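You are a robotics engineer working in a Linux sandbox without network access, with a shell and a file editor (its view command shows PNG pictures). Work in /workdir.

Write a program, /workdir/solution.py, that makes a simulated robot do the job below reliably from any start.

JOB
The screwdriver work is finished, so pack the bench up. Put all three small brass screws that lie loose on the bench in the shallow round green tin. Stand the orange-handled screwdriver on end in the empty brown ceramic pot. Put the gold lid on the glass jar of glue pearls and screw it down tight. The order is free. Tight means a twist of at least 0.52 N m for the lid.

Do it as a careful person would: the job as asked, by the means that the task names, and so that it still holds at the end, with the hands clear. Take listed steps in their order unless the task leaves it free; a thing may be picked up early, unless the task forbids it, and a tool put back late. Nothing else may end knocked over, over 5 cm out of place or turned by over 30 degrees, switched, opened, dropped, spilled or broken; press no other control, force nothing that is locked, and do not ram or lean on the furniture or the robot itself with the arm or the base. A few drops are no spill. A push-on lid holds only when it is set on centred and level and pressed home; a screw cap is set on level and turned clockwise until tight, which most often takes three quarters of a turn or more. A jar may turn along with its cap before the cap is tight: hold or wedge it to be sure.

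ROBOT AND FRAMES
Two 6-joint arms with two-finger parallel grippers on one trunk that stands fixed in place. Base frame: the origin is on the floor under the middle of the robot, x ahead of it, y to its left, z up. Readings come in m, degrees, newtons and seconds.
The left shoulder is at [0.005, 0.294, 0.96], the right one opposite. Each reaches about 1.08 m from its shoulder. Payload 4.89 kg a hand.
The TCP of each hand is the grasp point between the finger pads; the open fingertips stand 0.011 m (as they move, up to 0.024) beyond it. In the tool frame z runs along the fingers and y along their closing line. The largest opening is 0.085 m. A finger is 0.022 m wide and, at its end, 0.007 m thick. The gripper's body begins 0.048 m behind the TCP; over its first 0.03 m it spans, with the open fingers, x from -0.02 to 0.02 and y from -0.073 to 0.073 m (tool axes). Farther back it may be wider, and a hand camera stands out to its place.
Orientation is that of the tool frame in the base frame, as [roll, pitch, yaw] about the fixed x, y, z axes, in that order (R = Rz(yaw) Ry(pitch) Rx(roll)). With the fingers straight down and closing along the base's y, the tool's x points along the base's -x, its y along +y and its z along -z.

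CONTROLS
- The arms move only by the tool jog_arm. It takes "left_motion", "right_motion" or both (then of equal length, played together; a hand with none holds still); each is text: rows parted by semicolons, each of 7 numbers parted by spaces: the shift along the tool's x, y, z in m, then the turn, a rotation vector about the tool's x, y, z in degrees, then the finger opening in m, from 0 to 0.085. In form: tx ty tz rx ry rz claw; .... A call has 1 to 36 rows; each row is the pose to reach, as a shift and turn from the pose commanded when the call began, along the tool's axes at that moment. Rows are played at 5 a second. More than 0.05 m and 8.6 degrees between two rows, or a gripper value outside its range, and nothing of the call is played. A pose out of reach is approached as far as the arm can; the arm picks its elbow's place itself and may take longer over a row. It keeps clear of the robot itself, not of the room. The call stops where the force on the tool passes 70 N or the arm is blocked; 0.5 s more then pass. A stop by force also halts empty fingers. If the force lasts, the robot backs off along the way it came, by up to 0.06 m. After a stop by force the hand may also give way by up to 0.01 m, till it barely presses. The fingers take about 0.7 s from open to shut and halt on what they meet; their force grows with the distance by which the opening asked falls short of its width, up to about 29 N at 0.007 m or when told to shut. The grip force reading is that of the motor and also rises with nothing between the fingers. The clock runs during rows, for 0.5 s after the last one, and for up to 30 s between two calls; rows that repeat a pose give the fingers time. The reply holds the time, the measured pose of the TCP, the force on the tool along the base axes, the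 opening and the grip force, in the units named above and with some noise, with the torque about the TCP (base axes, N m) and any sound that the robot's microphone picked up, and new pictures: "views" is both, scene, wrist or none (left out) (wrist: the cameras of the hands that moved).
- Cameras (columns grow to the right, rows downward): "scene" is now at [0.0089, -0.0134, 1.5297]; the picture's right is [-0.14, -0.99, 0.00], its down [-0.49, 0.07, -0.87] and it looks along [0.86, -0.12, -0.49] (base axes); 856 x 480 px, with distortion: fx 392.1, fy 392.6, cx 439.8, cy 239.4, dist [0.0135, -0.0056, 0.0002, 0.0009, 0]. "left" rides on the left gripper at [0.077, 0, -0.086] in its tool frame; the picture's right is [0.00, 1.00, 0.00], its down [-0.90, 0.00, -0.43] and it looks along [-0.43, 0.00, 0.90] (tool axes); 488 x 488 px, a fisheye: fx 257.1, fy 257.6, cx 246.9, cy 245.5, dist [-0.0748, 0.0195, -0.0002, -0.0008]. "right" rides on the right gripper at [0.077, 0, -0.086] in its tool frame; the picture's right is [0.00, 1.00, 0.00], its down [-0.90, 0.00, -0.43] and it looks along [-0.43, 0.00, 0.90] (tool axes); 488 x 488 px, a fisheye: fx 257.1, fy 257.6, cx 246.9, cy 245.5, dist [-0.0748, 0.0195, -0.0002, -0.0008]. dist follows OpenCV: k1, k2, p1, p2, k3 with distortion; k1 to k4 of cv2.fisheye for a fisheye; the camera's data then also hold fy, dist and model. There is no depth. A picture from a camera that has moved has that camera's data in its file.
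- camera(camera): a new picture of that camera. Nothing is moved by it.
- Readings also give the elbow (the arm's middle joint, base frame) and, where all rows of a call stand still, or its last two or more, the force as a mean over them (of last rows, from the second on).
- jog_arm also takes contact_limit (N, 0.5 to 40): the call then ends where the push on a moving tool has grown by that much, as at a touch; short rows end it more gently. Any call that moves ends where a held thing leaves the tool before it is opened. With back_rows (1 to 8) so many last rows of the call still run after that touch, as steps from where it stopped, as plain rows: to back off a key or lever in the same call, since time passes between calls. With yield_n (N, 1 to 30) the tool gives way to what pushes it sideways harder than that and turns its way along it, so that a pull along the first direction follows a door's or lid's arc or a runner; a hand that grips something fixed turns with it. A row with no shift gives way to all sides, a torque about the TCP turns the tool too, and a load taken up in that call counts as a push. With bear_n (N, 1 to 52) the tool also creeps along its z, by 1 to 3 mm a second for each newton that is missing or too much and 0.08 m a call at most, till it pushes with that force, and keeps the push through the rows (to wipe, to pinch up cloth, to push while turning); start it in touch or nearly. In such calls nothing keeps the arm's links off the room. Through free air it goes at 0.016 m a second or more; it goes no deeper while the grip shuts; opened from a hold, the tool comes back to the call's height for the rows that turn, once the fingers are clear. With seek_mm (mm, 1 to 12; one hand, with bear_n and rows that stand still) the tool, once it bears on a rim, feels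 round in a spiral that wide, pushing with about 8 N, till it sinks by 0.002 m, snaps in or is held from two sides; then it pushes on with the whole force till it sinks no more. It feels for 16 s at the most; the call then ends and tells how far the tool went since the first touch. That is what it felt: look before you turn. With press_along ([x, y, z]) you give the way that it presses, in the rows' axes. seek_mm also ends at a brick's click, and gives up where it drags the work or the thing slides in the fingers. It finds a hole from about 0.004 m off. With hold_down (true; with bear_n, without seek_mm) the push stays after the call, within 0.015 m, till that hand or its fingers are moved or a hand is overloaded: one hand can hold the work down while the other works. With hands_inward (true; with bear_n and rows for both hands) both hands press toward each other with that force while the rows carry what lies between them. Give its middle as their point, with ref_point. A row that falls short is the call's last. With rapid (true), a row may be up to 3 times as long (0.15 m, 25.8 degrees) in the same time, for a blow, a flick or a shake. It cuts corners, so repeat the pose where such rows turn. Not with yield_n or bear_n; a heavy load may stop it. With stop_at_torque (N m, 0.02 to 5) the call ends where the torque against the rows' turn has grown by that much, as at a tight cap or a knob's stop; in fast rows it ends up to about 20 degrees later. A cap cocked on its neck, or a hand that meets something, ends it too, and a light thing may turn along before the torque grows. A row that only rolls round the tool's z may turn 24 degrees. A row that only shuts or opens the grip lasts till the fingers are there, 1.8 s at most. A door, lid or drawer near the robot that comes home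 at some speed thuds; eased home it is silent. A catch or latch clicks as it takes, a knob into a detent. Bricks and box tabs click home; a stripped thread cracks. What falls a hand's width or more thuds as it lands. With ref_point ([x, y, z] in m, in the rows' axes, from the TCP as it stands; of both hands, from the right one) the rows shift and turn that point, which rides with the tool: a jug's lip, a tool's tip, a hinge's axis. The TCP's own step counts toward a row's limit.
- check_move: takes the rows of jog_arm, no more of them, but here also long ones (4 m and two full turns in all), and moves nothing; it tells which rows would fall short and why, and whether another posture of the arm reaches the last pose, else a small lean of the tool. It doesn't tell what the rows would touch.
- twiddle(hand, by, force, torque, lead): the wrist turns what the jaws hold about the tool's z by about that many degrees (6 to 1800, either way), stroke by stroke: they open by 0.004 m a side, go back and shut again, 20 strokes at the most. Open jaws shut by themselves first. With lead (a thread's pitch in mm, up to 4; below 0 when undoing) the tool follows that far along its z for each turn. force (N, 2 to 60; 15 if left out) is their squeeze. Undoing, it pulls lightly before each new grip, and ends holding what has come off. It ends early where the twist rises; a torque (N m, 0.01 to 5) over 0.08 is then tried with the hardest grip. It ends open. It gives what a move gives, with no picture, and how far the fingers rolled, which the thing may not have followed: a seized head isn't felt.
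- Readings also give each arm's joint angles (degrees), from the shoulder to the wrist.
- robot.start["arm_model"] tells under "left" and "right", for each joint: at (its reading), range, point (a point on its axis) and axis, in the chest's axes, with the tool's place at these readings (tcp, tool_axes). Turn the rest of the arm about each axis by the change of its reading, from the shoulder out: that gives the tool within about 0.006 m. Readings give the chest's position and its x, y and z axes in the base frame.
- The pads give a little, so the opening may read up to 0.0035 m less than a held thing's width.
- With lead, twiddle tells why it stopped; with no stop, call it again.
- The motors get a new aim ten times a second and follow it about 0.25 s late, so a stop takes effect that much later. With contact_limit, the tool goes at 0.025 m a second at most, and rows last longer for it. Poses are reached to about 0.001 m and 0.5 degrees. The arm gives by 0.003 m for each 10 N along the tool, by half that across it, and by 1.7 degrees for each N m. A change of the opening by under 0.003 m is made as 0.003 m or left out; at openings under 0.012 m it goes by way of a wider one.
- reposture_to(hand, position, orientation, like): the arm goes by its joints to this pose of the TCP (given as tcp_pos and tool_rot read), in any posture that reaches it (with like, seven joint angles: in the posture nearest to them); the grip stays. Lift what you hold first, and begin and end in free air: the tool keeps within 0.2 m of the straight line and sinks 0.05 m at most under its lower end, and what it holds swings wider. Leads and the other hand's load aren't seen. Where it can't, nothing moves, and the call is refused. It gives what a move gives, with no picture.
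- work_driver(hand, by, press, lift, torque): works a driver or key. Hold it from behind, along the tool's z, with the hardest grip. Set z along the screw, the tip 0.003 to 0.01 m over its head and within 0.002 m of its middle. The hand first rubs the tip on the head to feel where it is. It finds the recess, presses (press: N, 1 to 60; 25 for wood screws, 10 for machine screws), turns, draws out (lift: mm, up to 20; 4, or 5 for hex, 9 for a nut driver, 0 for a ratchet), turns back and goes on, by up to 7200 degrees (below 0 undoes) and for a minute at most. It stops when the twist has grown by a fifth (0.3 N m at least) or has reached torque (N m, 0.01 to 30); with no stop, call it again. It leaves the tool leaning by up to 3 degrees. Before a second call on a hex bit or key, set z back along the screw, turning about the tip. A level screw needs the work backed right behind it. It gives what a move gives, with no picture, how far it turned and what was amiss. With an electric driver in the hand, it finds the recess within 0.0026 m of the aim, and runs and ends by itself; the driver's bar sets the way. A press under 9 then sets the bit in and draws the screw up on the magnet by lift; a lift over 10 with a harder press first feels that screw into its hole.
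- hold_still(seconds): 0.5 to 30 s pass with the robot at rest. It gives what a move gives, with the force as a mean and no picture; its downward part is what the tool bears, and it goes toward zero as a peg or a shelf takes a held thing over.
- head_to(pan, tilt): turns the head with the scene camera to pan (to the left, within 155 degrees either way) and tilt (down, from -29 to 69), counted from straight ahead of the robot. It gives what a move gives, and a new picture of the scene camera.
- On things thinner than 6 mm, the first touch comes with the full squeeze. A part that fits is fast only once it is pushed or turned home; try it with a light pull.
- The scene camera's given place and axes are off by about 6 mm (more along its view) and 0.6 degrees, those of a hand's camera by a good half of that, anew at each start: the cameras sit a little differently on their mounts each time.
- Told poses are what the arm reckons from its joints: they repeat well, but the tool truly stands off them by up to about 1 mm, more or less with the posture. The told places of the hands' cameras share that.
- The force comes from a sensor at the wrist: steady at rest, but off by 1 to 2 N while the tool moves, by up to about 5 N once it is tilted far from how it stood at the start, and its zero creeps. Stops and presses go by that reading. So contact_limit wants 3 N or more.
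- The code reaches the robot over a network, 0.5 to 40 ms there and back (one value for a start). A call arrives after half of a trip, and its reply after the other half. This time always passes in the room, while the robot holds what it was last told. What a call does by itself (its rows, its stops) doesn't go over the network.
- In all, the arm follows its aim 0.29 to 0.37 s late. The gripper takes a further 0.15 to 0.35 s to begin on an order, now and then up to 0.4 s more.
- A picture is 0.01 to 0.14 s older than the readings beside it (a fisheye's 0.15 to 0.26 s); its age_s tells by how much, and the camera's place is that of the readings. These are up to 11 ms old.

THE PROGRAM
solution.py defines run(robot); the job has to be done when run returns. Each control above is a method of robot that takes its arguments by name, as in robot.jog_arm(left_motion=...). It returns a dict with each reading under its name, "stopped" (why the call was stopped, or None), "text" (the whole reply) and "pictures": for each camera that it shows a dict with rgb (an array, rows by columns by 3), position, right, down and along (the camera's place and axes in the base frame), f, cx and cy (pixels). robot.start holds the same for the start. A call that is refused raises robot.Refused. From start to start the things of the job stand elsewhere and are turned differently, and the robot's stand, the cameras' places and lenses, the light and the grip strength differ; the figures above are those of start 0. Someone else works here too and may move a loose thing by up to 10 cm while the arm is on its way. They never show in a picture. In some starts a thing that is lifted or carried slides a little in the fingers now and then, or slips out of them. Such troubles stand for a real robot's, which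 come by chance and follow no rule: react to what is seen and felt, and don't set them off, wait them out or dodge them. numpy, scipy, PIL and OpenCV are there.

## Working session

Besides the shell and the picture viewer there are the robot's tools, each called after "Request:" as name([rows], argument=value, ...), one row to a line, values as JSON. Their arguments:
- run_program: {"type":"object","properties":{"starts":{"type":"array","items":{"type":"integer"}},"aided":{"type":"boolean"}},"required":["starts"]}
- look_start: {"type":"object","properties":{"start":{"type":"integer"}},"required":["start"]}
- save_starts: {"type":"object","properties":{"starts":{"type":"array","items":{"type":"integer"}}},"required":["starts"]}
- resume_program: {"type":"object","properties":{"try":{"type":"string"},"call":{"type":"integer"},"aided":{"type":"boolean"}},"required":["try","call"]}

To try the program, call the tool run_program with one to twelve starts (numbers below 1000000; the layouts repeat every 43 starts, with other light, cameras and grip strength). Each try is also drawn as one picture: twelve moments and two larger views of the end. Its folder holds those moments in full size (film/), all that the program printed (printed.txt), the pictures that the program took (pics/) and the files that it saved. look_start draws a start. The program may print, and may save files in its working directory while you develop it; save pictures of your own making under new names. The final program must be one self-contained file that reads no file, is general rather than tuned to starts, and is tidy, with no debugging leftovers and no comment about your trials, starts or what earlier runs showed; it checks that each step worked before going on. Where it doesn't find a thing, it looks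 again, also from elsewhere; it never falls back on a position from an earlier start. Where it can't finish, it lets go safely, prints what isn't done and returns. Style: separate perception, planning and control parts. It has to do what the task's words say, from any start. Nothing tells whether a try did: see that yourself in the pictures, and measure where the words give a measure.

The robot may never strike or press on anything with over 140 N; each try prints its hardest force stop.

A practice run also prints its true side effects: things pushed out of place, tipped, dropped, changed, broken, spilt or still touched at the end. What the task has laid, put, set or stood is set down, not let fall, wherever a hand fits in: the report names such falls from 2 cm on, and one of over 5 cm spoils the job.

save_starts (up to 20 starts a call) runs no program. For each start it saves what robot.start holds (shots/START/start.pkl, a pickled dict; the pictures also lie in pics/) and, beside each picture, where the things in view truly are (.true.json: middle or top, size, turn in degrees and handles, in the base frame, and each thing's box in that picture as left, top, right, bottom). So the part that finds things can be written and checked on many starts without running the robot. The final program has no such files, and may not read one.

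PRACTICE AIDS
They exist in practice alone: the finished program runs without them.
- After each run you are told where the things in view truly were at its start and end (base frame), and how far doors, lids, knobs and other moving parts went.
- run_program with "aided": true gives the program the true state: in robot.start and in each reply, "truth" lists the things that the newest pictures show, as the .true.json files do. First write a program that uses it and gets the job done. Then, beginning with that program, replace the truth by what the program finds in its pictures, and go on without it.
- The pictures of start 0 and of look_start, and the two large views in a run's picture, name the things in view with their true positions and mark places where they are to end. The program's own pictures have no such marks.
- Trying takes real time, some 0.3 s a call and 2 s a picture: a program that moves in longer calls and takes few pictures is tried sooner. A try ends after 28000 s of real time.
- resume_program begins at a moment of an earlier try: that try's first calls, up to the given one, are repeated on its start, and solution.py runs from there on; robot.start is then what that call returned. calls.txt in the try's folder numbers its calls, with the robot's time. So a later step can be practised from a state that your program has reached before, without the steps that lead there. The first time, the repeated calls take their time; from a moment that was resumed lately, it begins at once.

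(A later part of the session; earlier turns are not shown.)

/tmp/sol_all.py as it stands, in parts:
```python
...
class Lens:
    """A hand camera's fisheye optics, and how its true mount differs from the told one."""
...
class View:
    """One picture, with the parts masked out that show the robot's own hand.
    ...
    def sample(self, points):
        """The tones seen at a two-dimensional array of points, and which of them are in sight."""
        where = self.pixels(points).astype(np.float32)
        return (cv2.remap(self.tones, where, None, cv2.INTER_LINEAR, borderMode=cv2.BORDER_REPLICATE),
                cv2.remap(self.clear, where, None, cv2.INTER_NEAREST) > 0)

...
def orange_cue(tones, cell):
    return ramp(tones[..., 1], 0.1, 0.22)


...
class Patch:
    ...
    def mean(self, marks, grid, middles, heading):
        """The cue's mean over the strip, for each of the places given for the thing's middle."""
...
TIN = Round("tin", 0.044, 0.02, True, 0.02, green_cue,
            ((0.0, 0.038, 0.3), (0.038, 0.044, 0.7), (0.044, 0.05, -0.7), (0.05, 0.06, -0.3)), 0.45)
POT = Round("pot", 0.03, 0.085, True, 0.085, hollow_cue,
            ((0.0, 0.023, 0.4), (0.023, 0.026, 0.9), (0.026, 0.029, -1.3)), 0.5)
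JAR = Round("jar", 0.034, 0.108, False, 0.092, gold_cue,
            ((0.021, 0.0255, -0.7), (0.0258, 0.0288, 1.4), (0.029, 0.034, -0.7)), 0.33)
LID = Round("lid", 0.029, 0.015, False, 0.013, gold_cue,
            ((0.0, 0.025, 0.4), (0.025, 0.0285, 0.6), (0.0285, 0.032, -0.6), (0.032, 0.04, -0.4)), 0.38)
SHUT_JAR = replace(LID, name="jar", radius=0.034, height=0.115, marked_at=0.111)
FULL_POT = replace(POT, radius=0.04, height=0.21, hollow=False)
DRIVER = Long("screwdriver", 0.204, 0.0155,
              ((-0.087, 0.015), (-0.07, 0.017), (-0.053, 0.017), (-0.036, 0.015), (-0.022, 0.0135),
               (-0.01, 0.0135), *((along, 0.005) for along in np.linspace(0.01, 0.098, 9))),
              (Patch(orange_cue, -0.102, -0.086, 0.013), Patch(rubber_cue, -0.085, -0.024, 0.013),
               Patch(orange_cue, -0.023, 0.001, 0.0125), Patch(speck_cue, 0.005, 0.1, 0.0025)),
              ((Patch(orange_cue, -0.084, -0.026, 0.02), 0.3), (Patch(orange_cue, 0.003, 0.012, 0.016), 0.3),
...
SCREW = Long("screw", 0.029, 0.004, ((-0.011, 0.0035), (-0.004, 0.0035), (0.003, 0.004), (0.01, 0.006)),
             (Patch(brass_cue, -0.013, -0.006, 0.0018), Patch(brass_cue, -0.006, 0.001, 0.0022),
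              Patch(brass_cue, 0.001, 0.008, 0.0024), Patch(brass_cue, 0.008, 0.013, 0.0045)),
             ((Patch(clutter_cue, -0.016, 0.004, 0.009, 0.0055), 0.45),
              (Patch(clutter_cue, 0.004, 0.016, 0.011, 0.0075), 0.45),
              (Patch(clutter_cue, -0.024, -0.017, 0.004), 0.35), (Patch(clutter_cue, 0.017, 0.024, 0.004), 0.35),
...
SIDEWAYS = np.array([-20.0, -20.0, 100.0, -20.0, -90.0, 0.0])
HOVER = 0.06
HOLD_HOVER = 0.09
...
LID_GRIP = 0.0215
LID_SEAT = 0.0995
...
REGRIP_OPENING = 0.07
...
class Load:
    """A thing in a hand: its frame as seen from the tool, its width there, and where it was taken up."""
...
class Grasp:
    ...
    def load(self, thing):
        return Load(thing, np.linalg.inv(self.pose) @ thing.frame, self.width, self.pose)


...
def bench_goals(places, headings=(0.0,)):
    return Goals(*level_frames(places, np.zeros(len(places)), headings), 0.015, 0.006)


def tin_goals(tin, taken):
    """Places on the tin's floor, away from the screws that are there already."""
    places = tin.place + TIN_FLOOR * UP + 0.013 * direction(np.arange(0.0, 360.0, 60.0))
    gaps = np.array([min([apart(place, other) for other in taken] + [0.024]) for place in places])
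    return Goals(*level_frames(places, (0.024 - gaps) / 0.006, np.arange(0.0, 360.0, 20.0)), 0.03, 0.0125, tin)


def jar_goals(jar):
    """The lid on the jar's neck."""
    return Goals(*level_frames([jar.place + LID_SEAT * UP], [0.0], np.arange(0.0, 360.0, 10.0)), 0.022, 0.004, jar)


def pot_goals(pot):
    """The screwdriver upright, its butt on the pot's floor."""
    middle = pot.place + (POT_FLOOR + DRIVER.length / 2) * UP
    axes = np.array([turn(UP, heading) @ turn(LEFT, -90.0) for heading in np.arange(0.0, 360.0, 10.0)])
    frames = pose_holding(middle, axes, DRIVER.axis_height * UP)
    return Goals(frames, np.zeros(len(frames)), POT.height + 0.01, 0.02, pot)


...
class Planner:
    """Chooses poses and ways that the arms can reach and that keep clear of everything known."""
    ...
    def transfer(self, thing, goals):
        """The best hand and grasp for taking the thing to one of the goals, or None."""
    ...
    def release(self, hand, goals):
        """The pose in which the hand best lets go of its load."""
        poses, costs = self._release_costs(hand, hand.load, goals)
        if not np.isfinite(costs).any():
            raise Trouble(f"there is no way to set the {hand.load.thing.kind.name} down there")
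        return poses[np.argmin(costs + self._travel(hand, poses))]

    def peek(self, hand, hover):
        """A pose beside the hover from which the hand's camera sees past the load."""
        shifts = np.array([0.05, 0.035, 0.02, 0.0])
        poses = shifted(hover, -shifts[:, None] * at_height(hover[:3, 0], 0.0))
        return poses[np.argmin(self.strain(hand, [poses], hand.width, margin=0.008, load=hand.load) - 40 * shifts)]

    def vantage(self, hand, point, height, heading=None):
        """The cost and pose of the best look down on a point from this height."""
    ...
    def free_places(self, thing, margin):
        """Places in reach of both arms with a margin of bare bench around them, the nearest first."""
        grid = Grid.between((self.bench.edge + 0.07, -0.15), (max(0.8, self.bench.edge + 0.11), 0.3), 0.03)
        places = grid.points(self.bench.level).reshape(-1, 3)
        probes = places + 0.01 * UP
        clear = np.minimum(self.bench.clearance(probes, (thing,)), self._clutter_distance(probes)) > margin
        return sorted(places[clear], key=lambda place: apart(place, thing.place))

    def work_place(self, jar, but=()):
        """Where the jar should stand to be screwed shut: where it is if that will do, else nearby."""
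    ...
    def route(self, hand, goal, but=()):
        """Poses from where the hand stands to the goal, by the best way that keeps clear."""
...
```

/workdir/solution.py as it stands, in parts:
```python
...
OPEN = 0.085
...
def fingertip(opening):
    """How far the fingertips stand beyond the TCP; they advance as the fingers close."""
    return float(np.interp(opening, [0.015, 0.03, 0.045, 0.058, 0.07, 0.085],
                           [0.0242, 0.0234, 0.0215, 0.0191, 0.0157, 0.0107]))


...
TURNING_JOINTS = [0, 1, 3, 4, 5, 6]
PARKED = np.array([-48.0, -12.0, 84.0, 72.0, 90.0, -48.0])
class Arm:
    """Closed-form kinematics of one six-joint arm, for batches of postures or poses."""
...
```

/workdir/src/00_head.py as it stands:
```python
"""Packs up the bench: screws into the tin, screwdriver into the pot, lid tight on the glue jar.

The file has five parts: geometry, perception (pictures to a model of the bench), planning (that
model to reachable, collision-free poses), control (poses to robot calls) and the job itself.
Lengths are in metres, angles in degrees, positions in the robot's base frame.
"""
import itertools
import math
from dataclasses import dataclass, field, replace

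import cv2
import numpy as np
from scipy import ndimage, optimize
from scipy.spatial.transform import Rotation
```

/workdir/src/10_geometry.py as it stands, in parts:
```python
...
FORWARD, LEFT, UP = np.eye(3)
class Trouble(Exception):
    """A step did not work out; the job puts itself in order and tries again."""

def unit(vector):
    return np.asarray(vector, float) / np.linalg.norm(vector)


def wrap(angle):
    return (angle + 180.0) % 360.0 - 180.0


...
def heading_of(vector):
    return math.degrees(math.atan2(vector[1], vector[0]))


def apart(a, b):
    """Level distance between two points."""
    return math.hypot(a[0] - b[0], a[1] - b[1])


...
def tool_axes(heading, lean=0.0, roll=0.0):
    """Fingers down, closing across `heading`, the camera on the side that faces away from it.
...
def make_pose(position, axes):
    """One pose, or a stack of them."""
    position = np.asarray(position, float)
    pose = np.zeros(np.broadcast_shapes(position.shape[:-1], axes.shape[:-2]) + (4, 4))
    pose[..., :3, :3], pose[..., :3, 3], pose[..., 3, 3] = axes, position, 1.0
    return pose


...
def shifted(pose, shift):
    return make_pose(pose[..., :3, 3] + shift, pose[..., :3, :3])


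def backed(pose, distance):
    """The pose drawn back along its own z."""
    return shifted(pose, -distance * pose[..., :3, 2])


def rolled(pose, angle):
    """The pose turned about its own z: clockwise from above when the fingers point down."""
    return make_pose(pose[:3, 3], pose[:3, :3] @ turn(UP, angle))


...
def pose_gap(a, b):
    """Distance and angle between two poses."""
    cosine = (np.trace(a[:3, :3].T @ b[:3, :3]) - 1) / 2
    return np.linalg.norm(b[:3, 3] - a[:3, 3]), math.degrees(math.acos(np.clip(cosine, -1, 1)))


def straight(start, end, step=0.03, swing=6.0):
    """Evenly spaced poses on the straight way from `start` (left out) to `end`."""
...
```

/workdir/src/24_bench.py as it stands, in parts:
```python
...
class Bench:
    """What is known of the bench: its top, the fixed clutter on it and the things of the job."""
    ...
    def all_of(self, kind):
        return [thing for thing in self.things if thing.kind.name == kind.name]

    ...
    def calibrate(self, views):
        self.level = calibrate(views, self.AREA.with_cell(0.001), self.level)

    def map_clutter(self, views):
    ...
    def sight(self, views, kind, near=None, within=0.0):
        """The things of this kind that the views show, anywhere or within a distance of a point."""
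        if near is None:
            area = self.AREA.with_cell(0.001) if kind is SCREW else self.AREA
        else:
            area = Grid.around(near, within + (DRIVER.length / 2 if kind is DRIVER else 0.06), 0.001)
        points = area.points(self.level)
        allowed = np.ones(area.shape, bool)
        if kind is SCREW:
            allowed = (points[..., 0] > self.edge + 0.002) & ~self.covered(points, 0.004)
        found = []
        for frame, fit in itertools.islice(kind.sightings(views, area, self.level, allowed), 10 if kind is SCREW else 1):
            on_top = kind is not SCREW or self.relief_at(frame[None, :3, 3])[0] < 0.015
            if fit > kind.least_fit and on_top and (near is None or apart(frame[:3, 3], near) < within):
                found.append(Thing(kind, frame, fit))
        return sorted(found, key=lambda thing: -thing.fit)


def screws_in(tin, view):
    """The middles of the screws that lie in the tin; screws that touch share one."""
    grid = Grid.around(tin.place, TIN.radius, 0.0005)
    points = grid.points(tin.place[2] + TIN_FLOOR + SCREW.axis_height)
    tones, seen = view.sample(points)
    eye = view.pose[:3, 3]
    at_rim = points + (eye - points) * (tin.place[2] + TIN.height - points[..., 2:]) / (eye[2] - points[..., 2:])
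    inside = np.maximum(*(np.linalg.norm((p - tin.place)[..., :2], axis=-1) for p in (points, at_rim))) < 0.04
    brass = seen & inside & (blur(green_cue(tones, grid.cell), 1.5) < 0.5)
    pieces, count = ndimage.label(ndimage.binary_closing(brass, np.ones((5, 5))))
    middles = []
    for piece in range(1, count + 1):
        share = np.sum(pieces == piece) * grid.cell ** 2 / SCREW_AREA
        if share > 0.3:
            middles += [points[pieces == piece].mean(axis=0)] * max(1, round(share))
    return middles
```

```bash
cd /workdir && cat > src/50_control.py <<'E'


# ======================================================================================
# Control
# ======================================================================================

ROWS_PER_CALL = 36
SHUT = 0.0
TOUCH = 4.0
SNUG_TWIST = 0.2
TIGHT_TWIST = 0.72
ENOUGH_TWIST = 0.6


class Rig:
    """The robot and its latest readings."""

    def __init__(self, robot):
        self.robot = robot
        self.readings = dict(robot.start)

    def call(self, control, **arguments):
        try:
            reply = getattr(self.robot, control)(**arguments)
        except self.robot.Refused as refusal:
            raise Trouble(f"{control} was refused: {refusal}") from refusal
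        self.readings.update(reply)
        return reply


class Hand:
    """Moves one arm and its gripper, and reads its sensors."""

    def __init__(self, rig, side):
        self.rig, self.side = rig, side
        self.arm = Arm(rig.robot.start, side)
        self.lens = Lens(rig.robot.start["pictures"][side])
        self.opening, self.load = OPEN, None

    def _reading(self, name):
        return self.rig.readings[f"{self.side}_{name}"]

    @property
    def pose(self):
        axes = Rotation.from_euler("xyz", self._reading("tool_rot"), degrees=True).as_matrix()
        return make_pose(self._reading("tcp_pos"), axes)

    @property
    def joints(self):
        return np.array(self._reading("joint angles"))[TURNING_JOINTS]

    @property
    def wrist(self):
        return 1 if self.joints[4] > 0 else -1

    @property
    def width(self):
        return self._reading("width")

    @property
    def twist(self):
        """The torque on the tool about the vertical."""
        return self._reading("torque")[2]

    def look(self):
        return View(self.rig.call("camera", camera=self.side)["pictures"][self.side], self.lens, self.width)

    def _jog(self, poses, **options):
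        local = np.linalg.inv(self.pose) @ poses
        rows = np.column_stack([local[:, :3, 3],
                                Rotation.from_matrix(local[:, :3, :3]).as_rotvec(degrees=True),
                                np.full(len(poses), self.opening)])
        text = ";".join(" ".join(f"{value:.5f}" for value in row) for row in rows)
        stopped = self.rig.call("jog_arm", **{f"{self.side}_motion": text}, **options)["stopped"]
        if self.load and self.opening == SHUT and self.width < 0.4 * self.load.width:
            lost, self.load = self.load.thing, None
            raise Trouble(f"the {lost.kind.name} slipped out of the fingers")
        if stopped and "asked" not in stopped:
            raise Trouble(f"the {self.side} arm was stopped: {stopped}")
        return bool(stopped)

    def follow(self, poses, **options):
        """Plays the poses and comes to rest; True if a touch or twist that was asked for ended it."""
        poses = np.concatenate([poses, poses[-1:]])
        for part in np.array_split(poses, math.ceil(len(poses) / ROWS_PER_CALL)):
            if self._jog(part, **options):
                return True
        length, angle = pose_gap(self.pose, poses[-1])
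        if length > 0.015 or angle > 5.0:
            raise Trouble(f"the {self.side} arm fell short by {length:.3f} m, {angle:.0f} degrees")
        return False

    def move(self, pose, step=0.015):
        self.follow(straight(self.pose, pose, step))

    def feel(self, pose):
        """Goes straight toward the pose, slowly at the end; True if it touched something on the way."""
        poses = straight(self.pose, pose, 0.0015)
        early, late = poses[:-12], poses[-12:]
        return self.follow(np.concatenate([early[2::3], late]), contact_limit=TOUCH)

    def set_opening(self, opening):
        self.opening = opening
        self._jog(np.array([self.pose] * 3))

    def grip(self, width, name):
        """Shuts the fingers on something that should have this width."""
        self.set_opening(SHUT)
        if abs(self.width - width) > 0.005:
            raise Trouble(f"the fingers shut to {self.width:.4f} m, which is not the {name}")

    def reposture(self, joints):
        pose = self.arm.poses(joints)
        like = np.zeros(7)
        like[TURNING_JOINTS] = joints
        angles = Rotation.from_matrix(pose[:3, :3]).as_euler("xyz", degrees=True)
        self.rig.call("reposture_to", hand=self.side, position=pose[:3, 3].tolist(),
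                      orientation=angles.tolist(), like=like.tolist())
        if np.abs(self.joints - joints).max() > 10.0:
            raise Trouble(f"the {self.side} arm did not take up its posture")

    def spin(self, sweep):
        """Turns clockwise under a light push; True if a rising twist ended it."""
        poses = np.array([rolled(self.pose, angle) for angle in np.arange(3.0, sweep + 1.0, 3.0)])
        return self._jog(poses, bear_n=5.0, stop_at_torque=SNUG_TWIST)

    def wrench(self, sweep, step=2.0):
        """Turns clockwise in small steps until it is tight or the twist grows no more; returns the twist."""
        zero, twists = self.twist, [0.0]
        while len(twists) * step <= sweep and twists[-1] < TIGHT_TWIST:
            self._jog(np.array([rolled(self.pose, step)] * 3))
            twists.append(self.twist - zero)
            if len(twists) > 6 and max(twists[-5:]) < max(twists[:-5]) + 0.02:
                break
        return max(twists)
E
cat > src/60_worker.py <<'E'


STATIONS = {"left": ((0.68, 0.37, -30), (0.86, 0.27, -110), (0.68, 0.15, 20), (0.86, 0.04, 110)),
            "right": ((0.68, -0.52, 30), (0.86, -0.43, 110), (0.68, -0.30, -20), (0.86, -0.20, -110),
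                      (0.68, -0.07, 30))}
STATION_SHIFTS = ((0.0, 0.0), (0.02, 0.05), (0.03, -0.05), (-0.03, 0.02))
SURVEY_HEIGHT = 0.27


class Worker:
    """The robot's skills. Each checks its own outcome and draws back before it reports trouble."""

    def __init__(self, robot):
        rig = Rig(robot)
        self.hands = [Hand(rig, side) for side in ("left", "right")]
        self.bench = Bench()
        self.planner = Planner(self.bench, self.hands)
        self.surveys, self.lifted = 0, Counter()

    def go(self, hand, pose, but=()):
        hand.follow(self.planner.route(hand, pose, but))

    def park(self, but=None):
        for hand in self.hands:
            if hand is not but and np.abs(hand.joints - PARKED).max() > 10.0:
                self.go(hand, hand.arm.poses(PARKED if hand.wrist > 0 else SIDEWAYS))
                if hand.wrist < 0:
                    hand.reposture(PARKED)

    def survey(self):
        """Looks the whole bench over, from other places each time, and models it anew."""
        shift, views = STATION_SHIFTS[self.surveys % len(STATION_SHIFTS)], []
        height = SURVEY_HEIGHT + (0.06 if self.lifted[DRIVER.name] else 0.0)
        for hand in self.hands:
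            self.park(but=hand)
            hand.opening = OPEN
            for x, y, heading in STATIONS[hand.side]:
                cost, pose = self.planner.vantage(hand, np.array([x + shift[0], y + shift[1], 0.0]), height, heading)
                if cost < np.inf:
                    self.go(hand, pose)
                    views.append(hand.look())
        self.park()
        if not self.surveys:
            self.bench.calibrate(views)
        self.surveys += 1
        self.bench.find_things(views, self.lifted)

    def inspect(self, thing, hand=None):
        """Looks down on a thing from close by and corrects its place; returns the view."""
        height = max(0.2, thing.kind.height + 0.15)
        vantages = {each: self.planner.vantage(each, thing.place, height) for each in ([hand] if hand else self.hands)}
        if not hand:
            hand = min(vantages, key=lambda each: vantages[each][0])
            self.park(but=hand)
        if vantages[hand][0] == np.inf:
            raise Trouble(f"there is no way to look at the {thing.kind.name}")
        hand.opening = OPEN
        self.go(hand, vantages[hand][1])
        view = hand.look()
        self.bench.relocate(thing, view)
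        return view

    def _hover_over(self, thing, goals):
        """Brings a hand over the thing, going by what its own camera sees; returns it and its grasp."""
        looked = None
        for _ in range(4):
            plan = self.planner.transfer(thing, goals)
            if not plan:
                raise OutOfReach(f"no hand can take the {thing.kind.name} where it belongs")
            hand, grasp = plan
            hover = backed(grasp.pose, HOVER)
            length, angle = pose_gap(hand.pose, hover)
            ready = hand is looked and length < 0.015 and angle < 15.0
            self.park(but=hand)
            hand.opening = float(grasp.opening)
            self.go(hand, hover)
            if ready:
                return hand, grasp
            self.bench.relocate(thing, hand.look())
            looked = hand
        raise Trouble(f"the {thing.kind.name} shows in another place at each look")

    def pick(self, thing, goals):
        """Takes the thing up in a grasp that suits the goals; returns the hand."""
        hand, grasp = self._hover_over(thing, goals)
        on_bench = thing.kind is SCREW
        try:
            hand.feel(backed(grasp.pose, -0.004 * on_bench))
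            if (grasp.pose[:3, 3] - hand.pose[:3, 3]) @ grasp.pose[:3, 2] > 0.0035:
                raise Trouble(f"the fingers met something on their way to the {thing.kind.name}")
            if on_bench:
                hand.move(backed(hand.pose, 0.0008 + fingertip(grasp.width) - fingertip(grasp.opening)))
            else:
                hand.move(grasp.pose)
            hand.grip(grasp.width, thing.kind.name)
        except Trouble:
            self.planner.failed_grasps.append(grasp.pose)
            hand.set_opening(float(grasp.opening))
            hand.move(backed(hand.pose, HOVER))
            raise
        gripped = shifted(hand.pose, grasp.pose[:3, 1] * ((grasp.pose - hand.pose)[:3, 3] @ grasp.pose[:3, 1]))
        hand.load = Load(thing, np.linalg.inv(gripped) @ thing.frame, hand.width, hand.pose)
        self.lifted[thing.kind.name] += 1
        hand.move(backed(hand.pose, 0.015 if thing.kind.name == JAR.name else 0.028), 0.008)
        return hand

    def place(self, hand, goals_now):
        """Carries the load to the best of its goals, looks at the target again and sets the load down."""
        goals = goals_now()
        but = (goals.target,)
        if goals.target:
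            hover = shifted(self.planner.release(hand, goals), goals.rise * UP)
            self.go(hand, self.planner.peek(hand, hover))
            view = hand.look()
            self.bench.relocate(goals.target, view)
            goals = goals_now()
        self.set_down(hand, self.planner.release(hand, goals), goals.rise, goals.leeway, but)

    def set_down(self, hand, pose, rise, leeway, but=()):
        """Lowers the load until it touches, lets go and draws back."""
        hover, thing = shifted(pose, rise * UP), hand.load.thing
        self.go(hand, hover, but)
        hand.move(hover)
        touched = hand.feel(shifted(pose, -0.012 * UP))
        if not touched or hand.pose[2, 3] - pose[2, 3] > leeway:
            hand.move(hover)
            raise Trouble(f"the {thing.kind.name} did not come to rest at the height where it should")
        thing.frame = hand.pose @ hand.load.local
        hand.move(shifted(hand.pose, 0.0005 * UP))
        self.let_go(hand)

    @staticmethod
    def let_go(hand):
        hand.set_opening(hand.load.release_opening)
        hand.load = None
        hand.move(backed(hand.pose, HOVER), 0.008)

    def carry(self, thing, goals_now):
        """Takes the thing to one of its goals, by way of the bench's middle if no one hand can."""
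        try:
            hand = self.pick(thing, goals_now())
        except OutOfReach:
            places = self.planner.free_places(thing, 0.11 if thing.kind is DRIVER else 0.06)
            if not places:
                raise
            middle = sorted(places, key=lambda place: apart(place, (0.7, 0.0)))[:3]
            halfway = bench_goals(middle, np.arange(0.0, 360.0, 30.0))
            self.place(self.pick(thing, halfway), lambda: halfway)
            hand = self.pick(thing, goals_now())
        self.place(hand, goals_now)

    def take_hold(self, capping, jar):
        """Grips the jar from the side, while the other hand's camera makes sure of its place."""
        holder = capping.holder
        self.park()
        holder.opening = OPEN
        holder.reposture(SIDEWAYS)
        planned = jar.place.copy()
        self.go(holder, backed(capping.hold, HOLD_HOVER))
        self.inspect(jar, capping.turner)
        hold = shifted(capping.hold, jar.place - planned)
        holder.move(backed(hold, HOLD_HOVER))
        if holder.feel(hold):
            raise Trouble("the fingers met something on their way to the jar")
        holder.grip(2 * JAR.radius - 0.001, "jar")

    def screw_down(self, capping, jar):
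        """Turns the lid stroke by stroke until the twist is measured to be tight."""
        turner = capping.turner
        self.inspect(jar, turner)
        start = make_pose(jar.place + (LID_SEAT + LID_GRIP - 0.002) * UP, tool_axes(capping.heading))
        turner.opening = 0.08
        self.go(turner, backed(start, HOVER))
        turner.move(backed(start, HOVER))
        try:
            if turner.feel(start):
                raise Trouble("the fingers met something on their way to the lid")
            snug = False
            for _ in range(round(1000 / capping.sweep)):
                turner.move(start)
                turner.grip(2 * LID.radius - 0.001, "lid")
                if not snug:
                    snug = turner.spin(capping.sweep)
                elif turner.wrench(capping.sweep) > ENOUGH_TWIST:
                    return
                else:
                    snug = False
                turner.set_opening(REGRIP_OPENING)
                turner.follow(np.array([rolled(start, angle) for angle in np.arange(
                    wrap(heading_of(start[:3, 0]) - heading_of(turner.pose[:3, 0])), 0.0, -7.0)] + [start]))
            raise Trouble("the lid turns but does not get tight")
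        finally:
            turner.set_opening(REGRIP_OPENING)
            turner.move(backed(turner.pose, HOVER))

    @staticmethod
    def give_up_hold(holder):
        holder.set_opening(OPEN)
        holder.move(backed(holder.pose, HOLD_HOVER), 0.008)

    def recover(self):
        """Puts back whatever is still in a hand."""
        for hand in self.hands:
            if hand.load:
                self.set_down(hand, hand.load.taken_at, 0.02, 0.02)
E
cat > src/70_job.py <<'E'


# ======================================================================================
# The job
# ======================================================================================

SCREW_COUNT = 3
MOST_FAILURES = 8


class Job:
    """The three parts of the job, each of which can be taken up again after trouble."""

    def __init__(self, robot):
        self.worker = Worker(robot)
        self.bench, self.planner = self.worker.bench, self.worker.planner
        self.false_screws = []
        self.jar_home = None
        self.lid_is_tight = False

    def the(self, kind):
        for thing in self.bench.all_of(kind):
            return thing
        raise Trouble(f"the {kind.name} was not found")

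    def pack_screws(self):
        tin = self.the(TIN)
        while True:
            packed = screws_in(tin, self.worker.inspect(tin))
            print("in tin:", len(packed))
            if min(len(packed), self.worker.lifted[SCREW.name]) >= SCREW_COUNT:
                return
            self.bench.things.sort(key=lambda thing: 0.3 * sum(
                apart(thing.place, place) < 0.01 for place in self.false_screws) - thing.fit)
            screw = self.the(SCREW)
            self.false_screws.append(screw.place)
            self.worker.carry(screw, lambda: tin_goals(tin, packed))
            self.bench.things.remove(screw)

    def move_jar(self, jar, place):
        if apart(jar.place, place) > 0.015:
            self.worker.carry(jar, lambda: bench_goals([place]))

    def seal_jar(self):
        jar = self.the(JAR)
        if not self.lid_is_tight:
            self.worker.park()
            place = self.planner.work_place(jar, self.bench.all_of(LID))
            if self.jar_home is None and apart(jar.place, place) > 0.015:
                self.jar_home = jar.place.copy()
            self.move_jar(jar, place)
            if jar.kind is not SHUT_JAR:
                lid = self.the(LID)
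                self.worker.carry(lid, lambda: jar_goals(jar))
                self.bench.things.remove(lid)
                jar.kind = SHUT_JAR
            capping = self.planner.capping(jar)
            if not capping:
                raise Trouble("the hands cannot both work on the jar where it stands")
            try:
                self.worker.take_hold(capping, jar)
                self.worker.screw_down(capping, jar)
                self.lid_is_tight = True
            finally:
                if capping.holder.wrist < 0:
                    self.worker.give_up_hold(capping.holder)
            self.worker.park()
        if self.jar_home is not None:
            self.move_jar(jar, self.jar_home)

    def stand_driver(self):
        pot = self.the(POT)
        if pot.kind is FULL_POT:
            return
        driver = self.the(DRIVER)
        self.worker.carry(driver, lambda: pot_goals(pot))
        self.bench.things.remove(driver)
        pot.kind = FULL_POT
        hand = min(self.worker.hands, key=lambda each: apart(each.pose[:3, 3], pot.place))
        hand.set_opening(OPEN)
        hand.move(backed(hand.pose, 0.03))
        if not collar_shows(pot, [hand.look()]):
            raise Trouble("the screwdriver does not show in the pot")

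    def run(self):
        undone = {self.pack_screws: "the screws are not all in the tin",
                  self.seal_jar: "the lid is not screwed tight on the jar",
                  self.stand_driver: "the screwdriver does not stand in the pot"}
        failures, up_to_date = Counter(), False
        while undone:
            step = min(undone, key=lambda each: failures[each] // 4)
            if failures[step] >= MOST_FAILURES:
                break
            try:
                if not up_to_date:
                    self.worker.recover()
                    self.worker.survey()
                step()
                up_to_date = True
                del undone[step]
            except Trouble as trouble:
                print(f"Trouble: {trouble}.")
                failures[step] += 1
                up_to_date = False
        self.worker.recover()
        self.worker.park()
        for complaint in undone.values():
            print(f"Not done: {complaint}.")


def run(robot):
    Job(robot).run()
E
python3 - <<'E'
p='/workdir/src/24_bench.py'; s=open(p).read()
s=s.replace('''        return sorted(found, key=lambda thing: -thing.fit)
''','''        return sorted(found, key=lambda thing: -thing.fit)

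    def find_things(self, views, lifted):
        """Models the bench anew. `lifted` counts what has been taken up, and so may be in its place by now."""
        self.things = []
        tin, pot, jar, lid, driver = (self.sight(views, kind) for kind in (TIN, POT, JAR, LID, DRIVER))
        shut = self.sight(views, SHUT_JAR) if lifted[LID.name] else []
        if shut and (not lid or shut[0].fit > lid[0].fit):
            jar, lid = shut, []
        if pot and lifted[DRIVER.name] and collar_shows(pot[0], views):
            pot[0].kind, driver = FULL_POT, []
        self.things = tin + pot + jar + lid + driver
        self.map_clutter(views)
        self.things += self.sight(views, SCREW)[:5]

    def relocate(self, thing, view):
        """Corrects a thing's place from a close view."""
        found = self.sight([view], thing.kind, thing.place, 0.018)
        if not found:
            raise Trouble(f"the {thing.kind.name} does not show where it was expected")
        thing.frame, thing.fit = found[0].frame, found[0].fit
''')
s+='''

def collar_shows(pot, views):
    """Whether the screwdriver's orange collar shows in the pot's mouth."""
    middle, areas, weights = pot.place + (POT.height + 0.013) * UP, [], []
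    for view in views:
        toward = unit(view.pose[:3, 3] - middle)
        across = unit(np.cross(toward, [0.01, 0.0, 1.0]))
        a, b = np.mgrid[-0.03:0.03:0.001, -0.03:0.03:0.001][..., None]
        tones, seen = view.sample(middle + a * across + b * np.cross(toward, across))
        areas.append(np.sum(orange_cue(tones, 0.001) * seen) * 0.001 ** 2)
        weights.append(seen.mean() ** 4 / np.linalg.norm(view.pose[:3, 3] - middle) ** 4 + 1e-9)
    return np.average(areas, weights=weights) > 0.00015
'''
open(p,'w').write(s)
p='/workdir/src/10_geometry.py'; s=open(p).read()
s=s.replace('''def unit(vector):''','''class OutOfReach(Trouble):
    """No hand can do what a step needs."""


def unit(vector):''')
open(p,'w').write(s)
p='/workdir/src/00_head.py'; s=open(p).read()
s=s.replace('from dataclasses import dataclass, field, replace','from collections import Counter\nfrom dataclasses import dataclass, replace')
open(p,'w').write(s)
E
cat > dev/trace.py <<'E'


# ---- development tracing (not part of the final program)
import pickle, time, functools, traceback
_LOG = []; _TRUTH = {}; _T0 = time.process_time()
_NAMES = {'green tin': 'tin', 'brush jar': 'pot', 'jar of glue pearls': 'jar', 'lid': 'lid', 'cross screwdriver': 'screwdriver', 'spare capstan': 'screw'}
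_file = open('trace.txt', 'w')
def _say(*a):
    print(*a, file=_file, flush=True)
def _desc(T):
    y, l, r = Rotation.from_matrix(T[:3, :3]).as_euler('xyz', degrees=True)[::-1]
    return '(%.4f %.4f %.4f h%d l%d r%d)' % (T[0, 3], T[1, 3], T[2, 3] - 0.935, round(wrap(y - 180)), round(l), round(wrap(180 - r)))
_N = [0]; _RIG = []
_call = Rig.call
def _traced_call(self, control, **k):
    _N[0] += 1; _RIG[:] = [self]
    r = _call(self, control, **k)
    side = k.get('hand') or k.get('camera') or ('left' if 'left_motion' in k else 'right')
    extra = ' '.join(l for l in r['text'].split('\n') if ': [' not in l and not l.startswith(('time', 'left_', 'right_', 'taken')))[:150]
    if control == 'camera':
        _LOG.append((_N[0], side, r, dict(self.readings, pictures=None)))
        _TRUTH.clear()
        for t in r.get('truth', []):
            if t['name'] in _NAMES: _TRUTH.setdefault(_NAMES[t['name']], []).append(t)
        _say('   ', _N[0], 'camera', side, 'pic', len(_LOG) - 1)
    else:
        R = self.readings
        T = make_pose(R[side + '_tcp_pos'], Rotation.from_euler('xyz', R[side + '_tool_rot'], degrees=True).as_matrix())
        _say('   ', _N[0], '%.0fs' % R['time'], side[0], control[:3], len(k.get(side + '_motion', '').split(';')), ''.join(x[0] for x in k if x not in (side + '_motion',)), _desc(T), 'w%.4f' % R[side + '_width'], R[side + '_contact_force'], 'Tz', R[side + '_torque'][2], extra)
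    return r
Rig.call = _traced_call
def _err(thing):
    c = _TRUTH.get(thing.kind.name)
    txt = '%s (%.4f %.4f h%d) fit %.2f' % (thing.kind.name, *thing.place[:2], thing.heading, thing.fit)
    if not c: return txt
    t = min(c, key=lambda t: apart(t['centre'], thing.place))
    return txt + ' err (%.0f %.0f) z%.3f yaw%+.0f tilt%d' % (*((thing.place[:2] - t['centre'][:2]) * 1e3), t['centre'][2] - 0.935, wrap(thing.heading - t['yaw']), t['tilt'])
def _wrap(cls, name, after=None):
    f = getattr(cls, name)
    @functools.wraps(f)
    def g(*a, **k):
        _say(name, *[x.kind.name for x in a if isinstance(x, Thing)], 'cpu %.0f' % (time.process_time() - _T0))
        try:
            r = f(*a, **k)
        except Trouble as e:
            _say('!!', name, e, {n: [(t['centre'], t['tilt']) for t in v] for n, v in _TRUTH.items()} if name == 'relocate' else ''); raise
        if after: _say('  ->', after(r, *a))
        return r
    setattr(cls, name, g)
_wrap(Bench, 'relocate', lambda r, s, t, *a: _err(t))
_wrap(Bench, 'find_things', lambda r, s, *a: 'level %.4f edge %.3f\n     ' % (s.level, s.edge) + '\n     '.join(map(_err, s.things)))
_wrap(Planner, 'transfer', lambda r, *a: r and '%s %s o%.3f cost %.1f' % (r[0].side, _desc(r[1].pose), r[1].opening, r[1].cost))
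_wrap(Planner, 'capping', lambda r, *a: r and '%s %s t%d/%d cost %.1f' % (r.holder.side, _desc(r.hold), r.heading, r.sweep, r.cost))
_wrap(Hand, 'wrench', lambda r, *a: r)
for _n in ('pick', 'place', 'set_down', 'inspect', 'take_hold', 'screw_down', 'survey', 'recover'): _wrap(Worker, _n)
for _n in ('pack_screws', 'seal_jar', 'stand_driver'): _wrap(Job, _n)
def run(robot):
    job = Job(robot)
    try:
        job.run()
    except Exception:
        print(traceback.format_exc())
    finally:
        pickle.dump(dict(log=_LOG, mounts={h.side: h.lens.mount for h in job.worker.hands}, level=job.bench.level, edge=job.bench.edge, relief=job.bench.relief), open('log.pkl', 'wb'))
        print('calls', _N[0], 'time', _RIG[0].readings['time'], 'cpu %.0f' % (time.process_time() - _T0))
E
cat > build.sh <<'E'
#!/bin/bash
cd /workdir; cat src/*.py > solution.py
if [ "$1" = dev ]; then cat dev/trace.py >> solution.py; fi
python3 -m pyflakes solution.py 2>/dev/null; python3 -c "import ast;ast.parse(open('/workdir/solution.py').read())"; wc -l solution.py
E
chmod +x build.sh; ./build.sh dev
```

```text
1746 solution.py
```

Request:
run_program(starts=[1], aided=true)

```text
start 1: the program ran to its end; ended at 522 s after 185 calls; force stops 0; side effects: none; picture: runs/014_start1/film.png
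truly, at the start (base frame, m): spare capstan middle [0.835, -0.272, 0.94], turned -132.0 degrees; green tin middle [0.685, -0.308, 0.945], turned 87.0 degrees; spare capstan middle [0.8, -0.399, 0.94], turned -2.0 degrees; spare capstan middle [0.838, 0.038, 0.94], turned -18.0 degrees; cross screwdriver middle [0.713, 0.07, 0.95], turned -71.0 degrees; brush jar middle [0.823, -0.142, 0.977], turned -25.0 degrees; jar of glue pearls middle [0.828, 0.153, 0.989], turned 88.0 degrees
truly, at the end (base frame, m): spare capstan middle [0.701, -0.305, 0.944], turned -160.0 degrees; green tin middle [0.685, -0.308, 0.945], turned 87.0 degrees; spare capstan middle [0.658, -0.318, 0.942], turned -14.0 degrees; spare capstan middle [0.671, -0.306, 0.943], turned -6.0 degrees; cross screwdriver middle [0.824, -0.158, 1.039], turned -82.0 degrees; brush jar middle [0.822, -0.142, 0.977], turned -25.0 degrees; jar of glue pearls middle [0.827, 0.155, 0.989], turned 88.0 degrees
truly, parts that move: kitchen scale tare button slides from 0 (shut) to 2 (open) mm: -0 at the start, -0 to -0 on the way, -0 at the end; glue pot switch turns from -14 (shut) to 14 (open) degrees: -14 at the start, -14 to -14 on the way, -14 at the end; jacket thermometer needle turns from 0 (shut) to 270 (open) degrees: 0 at the start, 0 to 0 on the way, 0 at the end
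in tin: 0
in tin: 1
Trouble: the fingers shut to 0.0000 m, which is not the screw.
in tin: 1
in tin: 2
in tin: 3
calls 185 time 521.8 cpu 91
```

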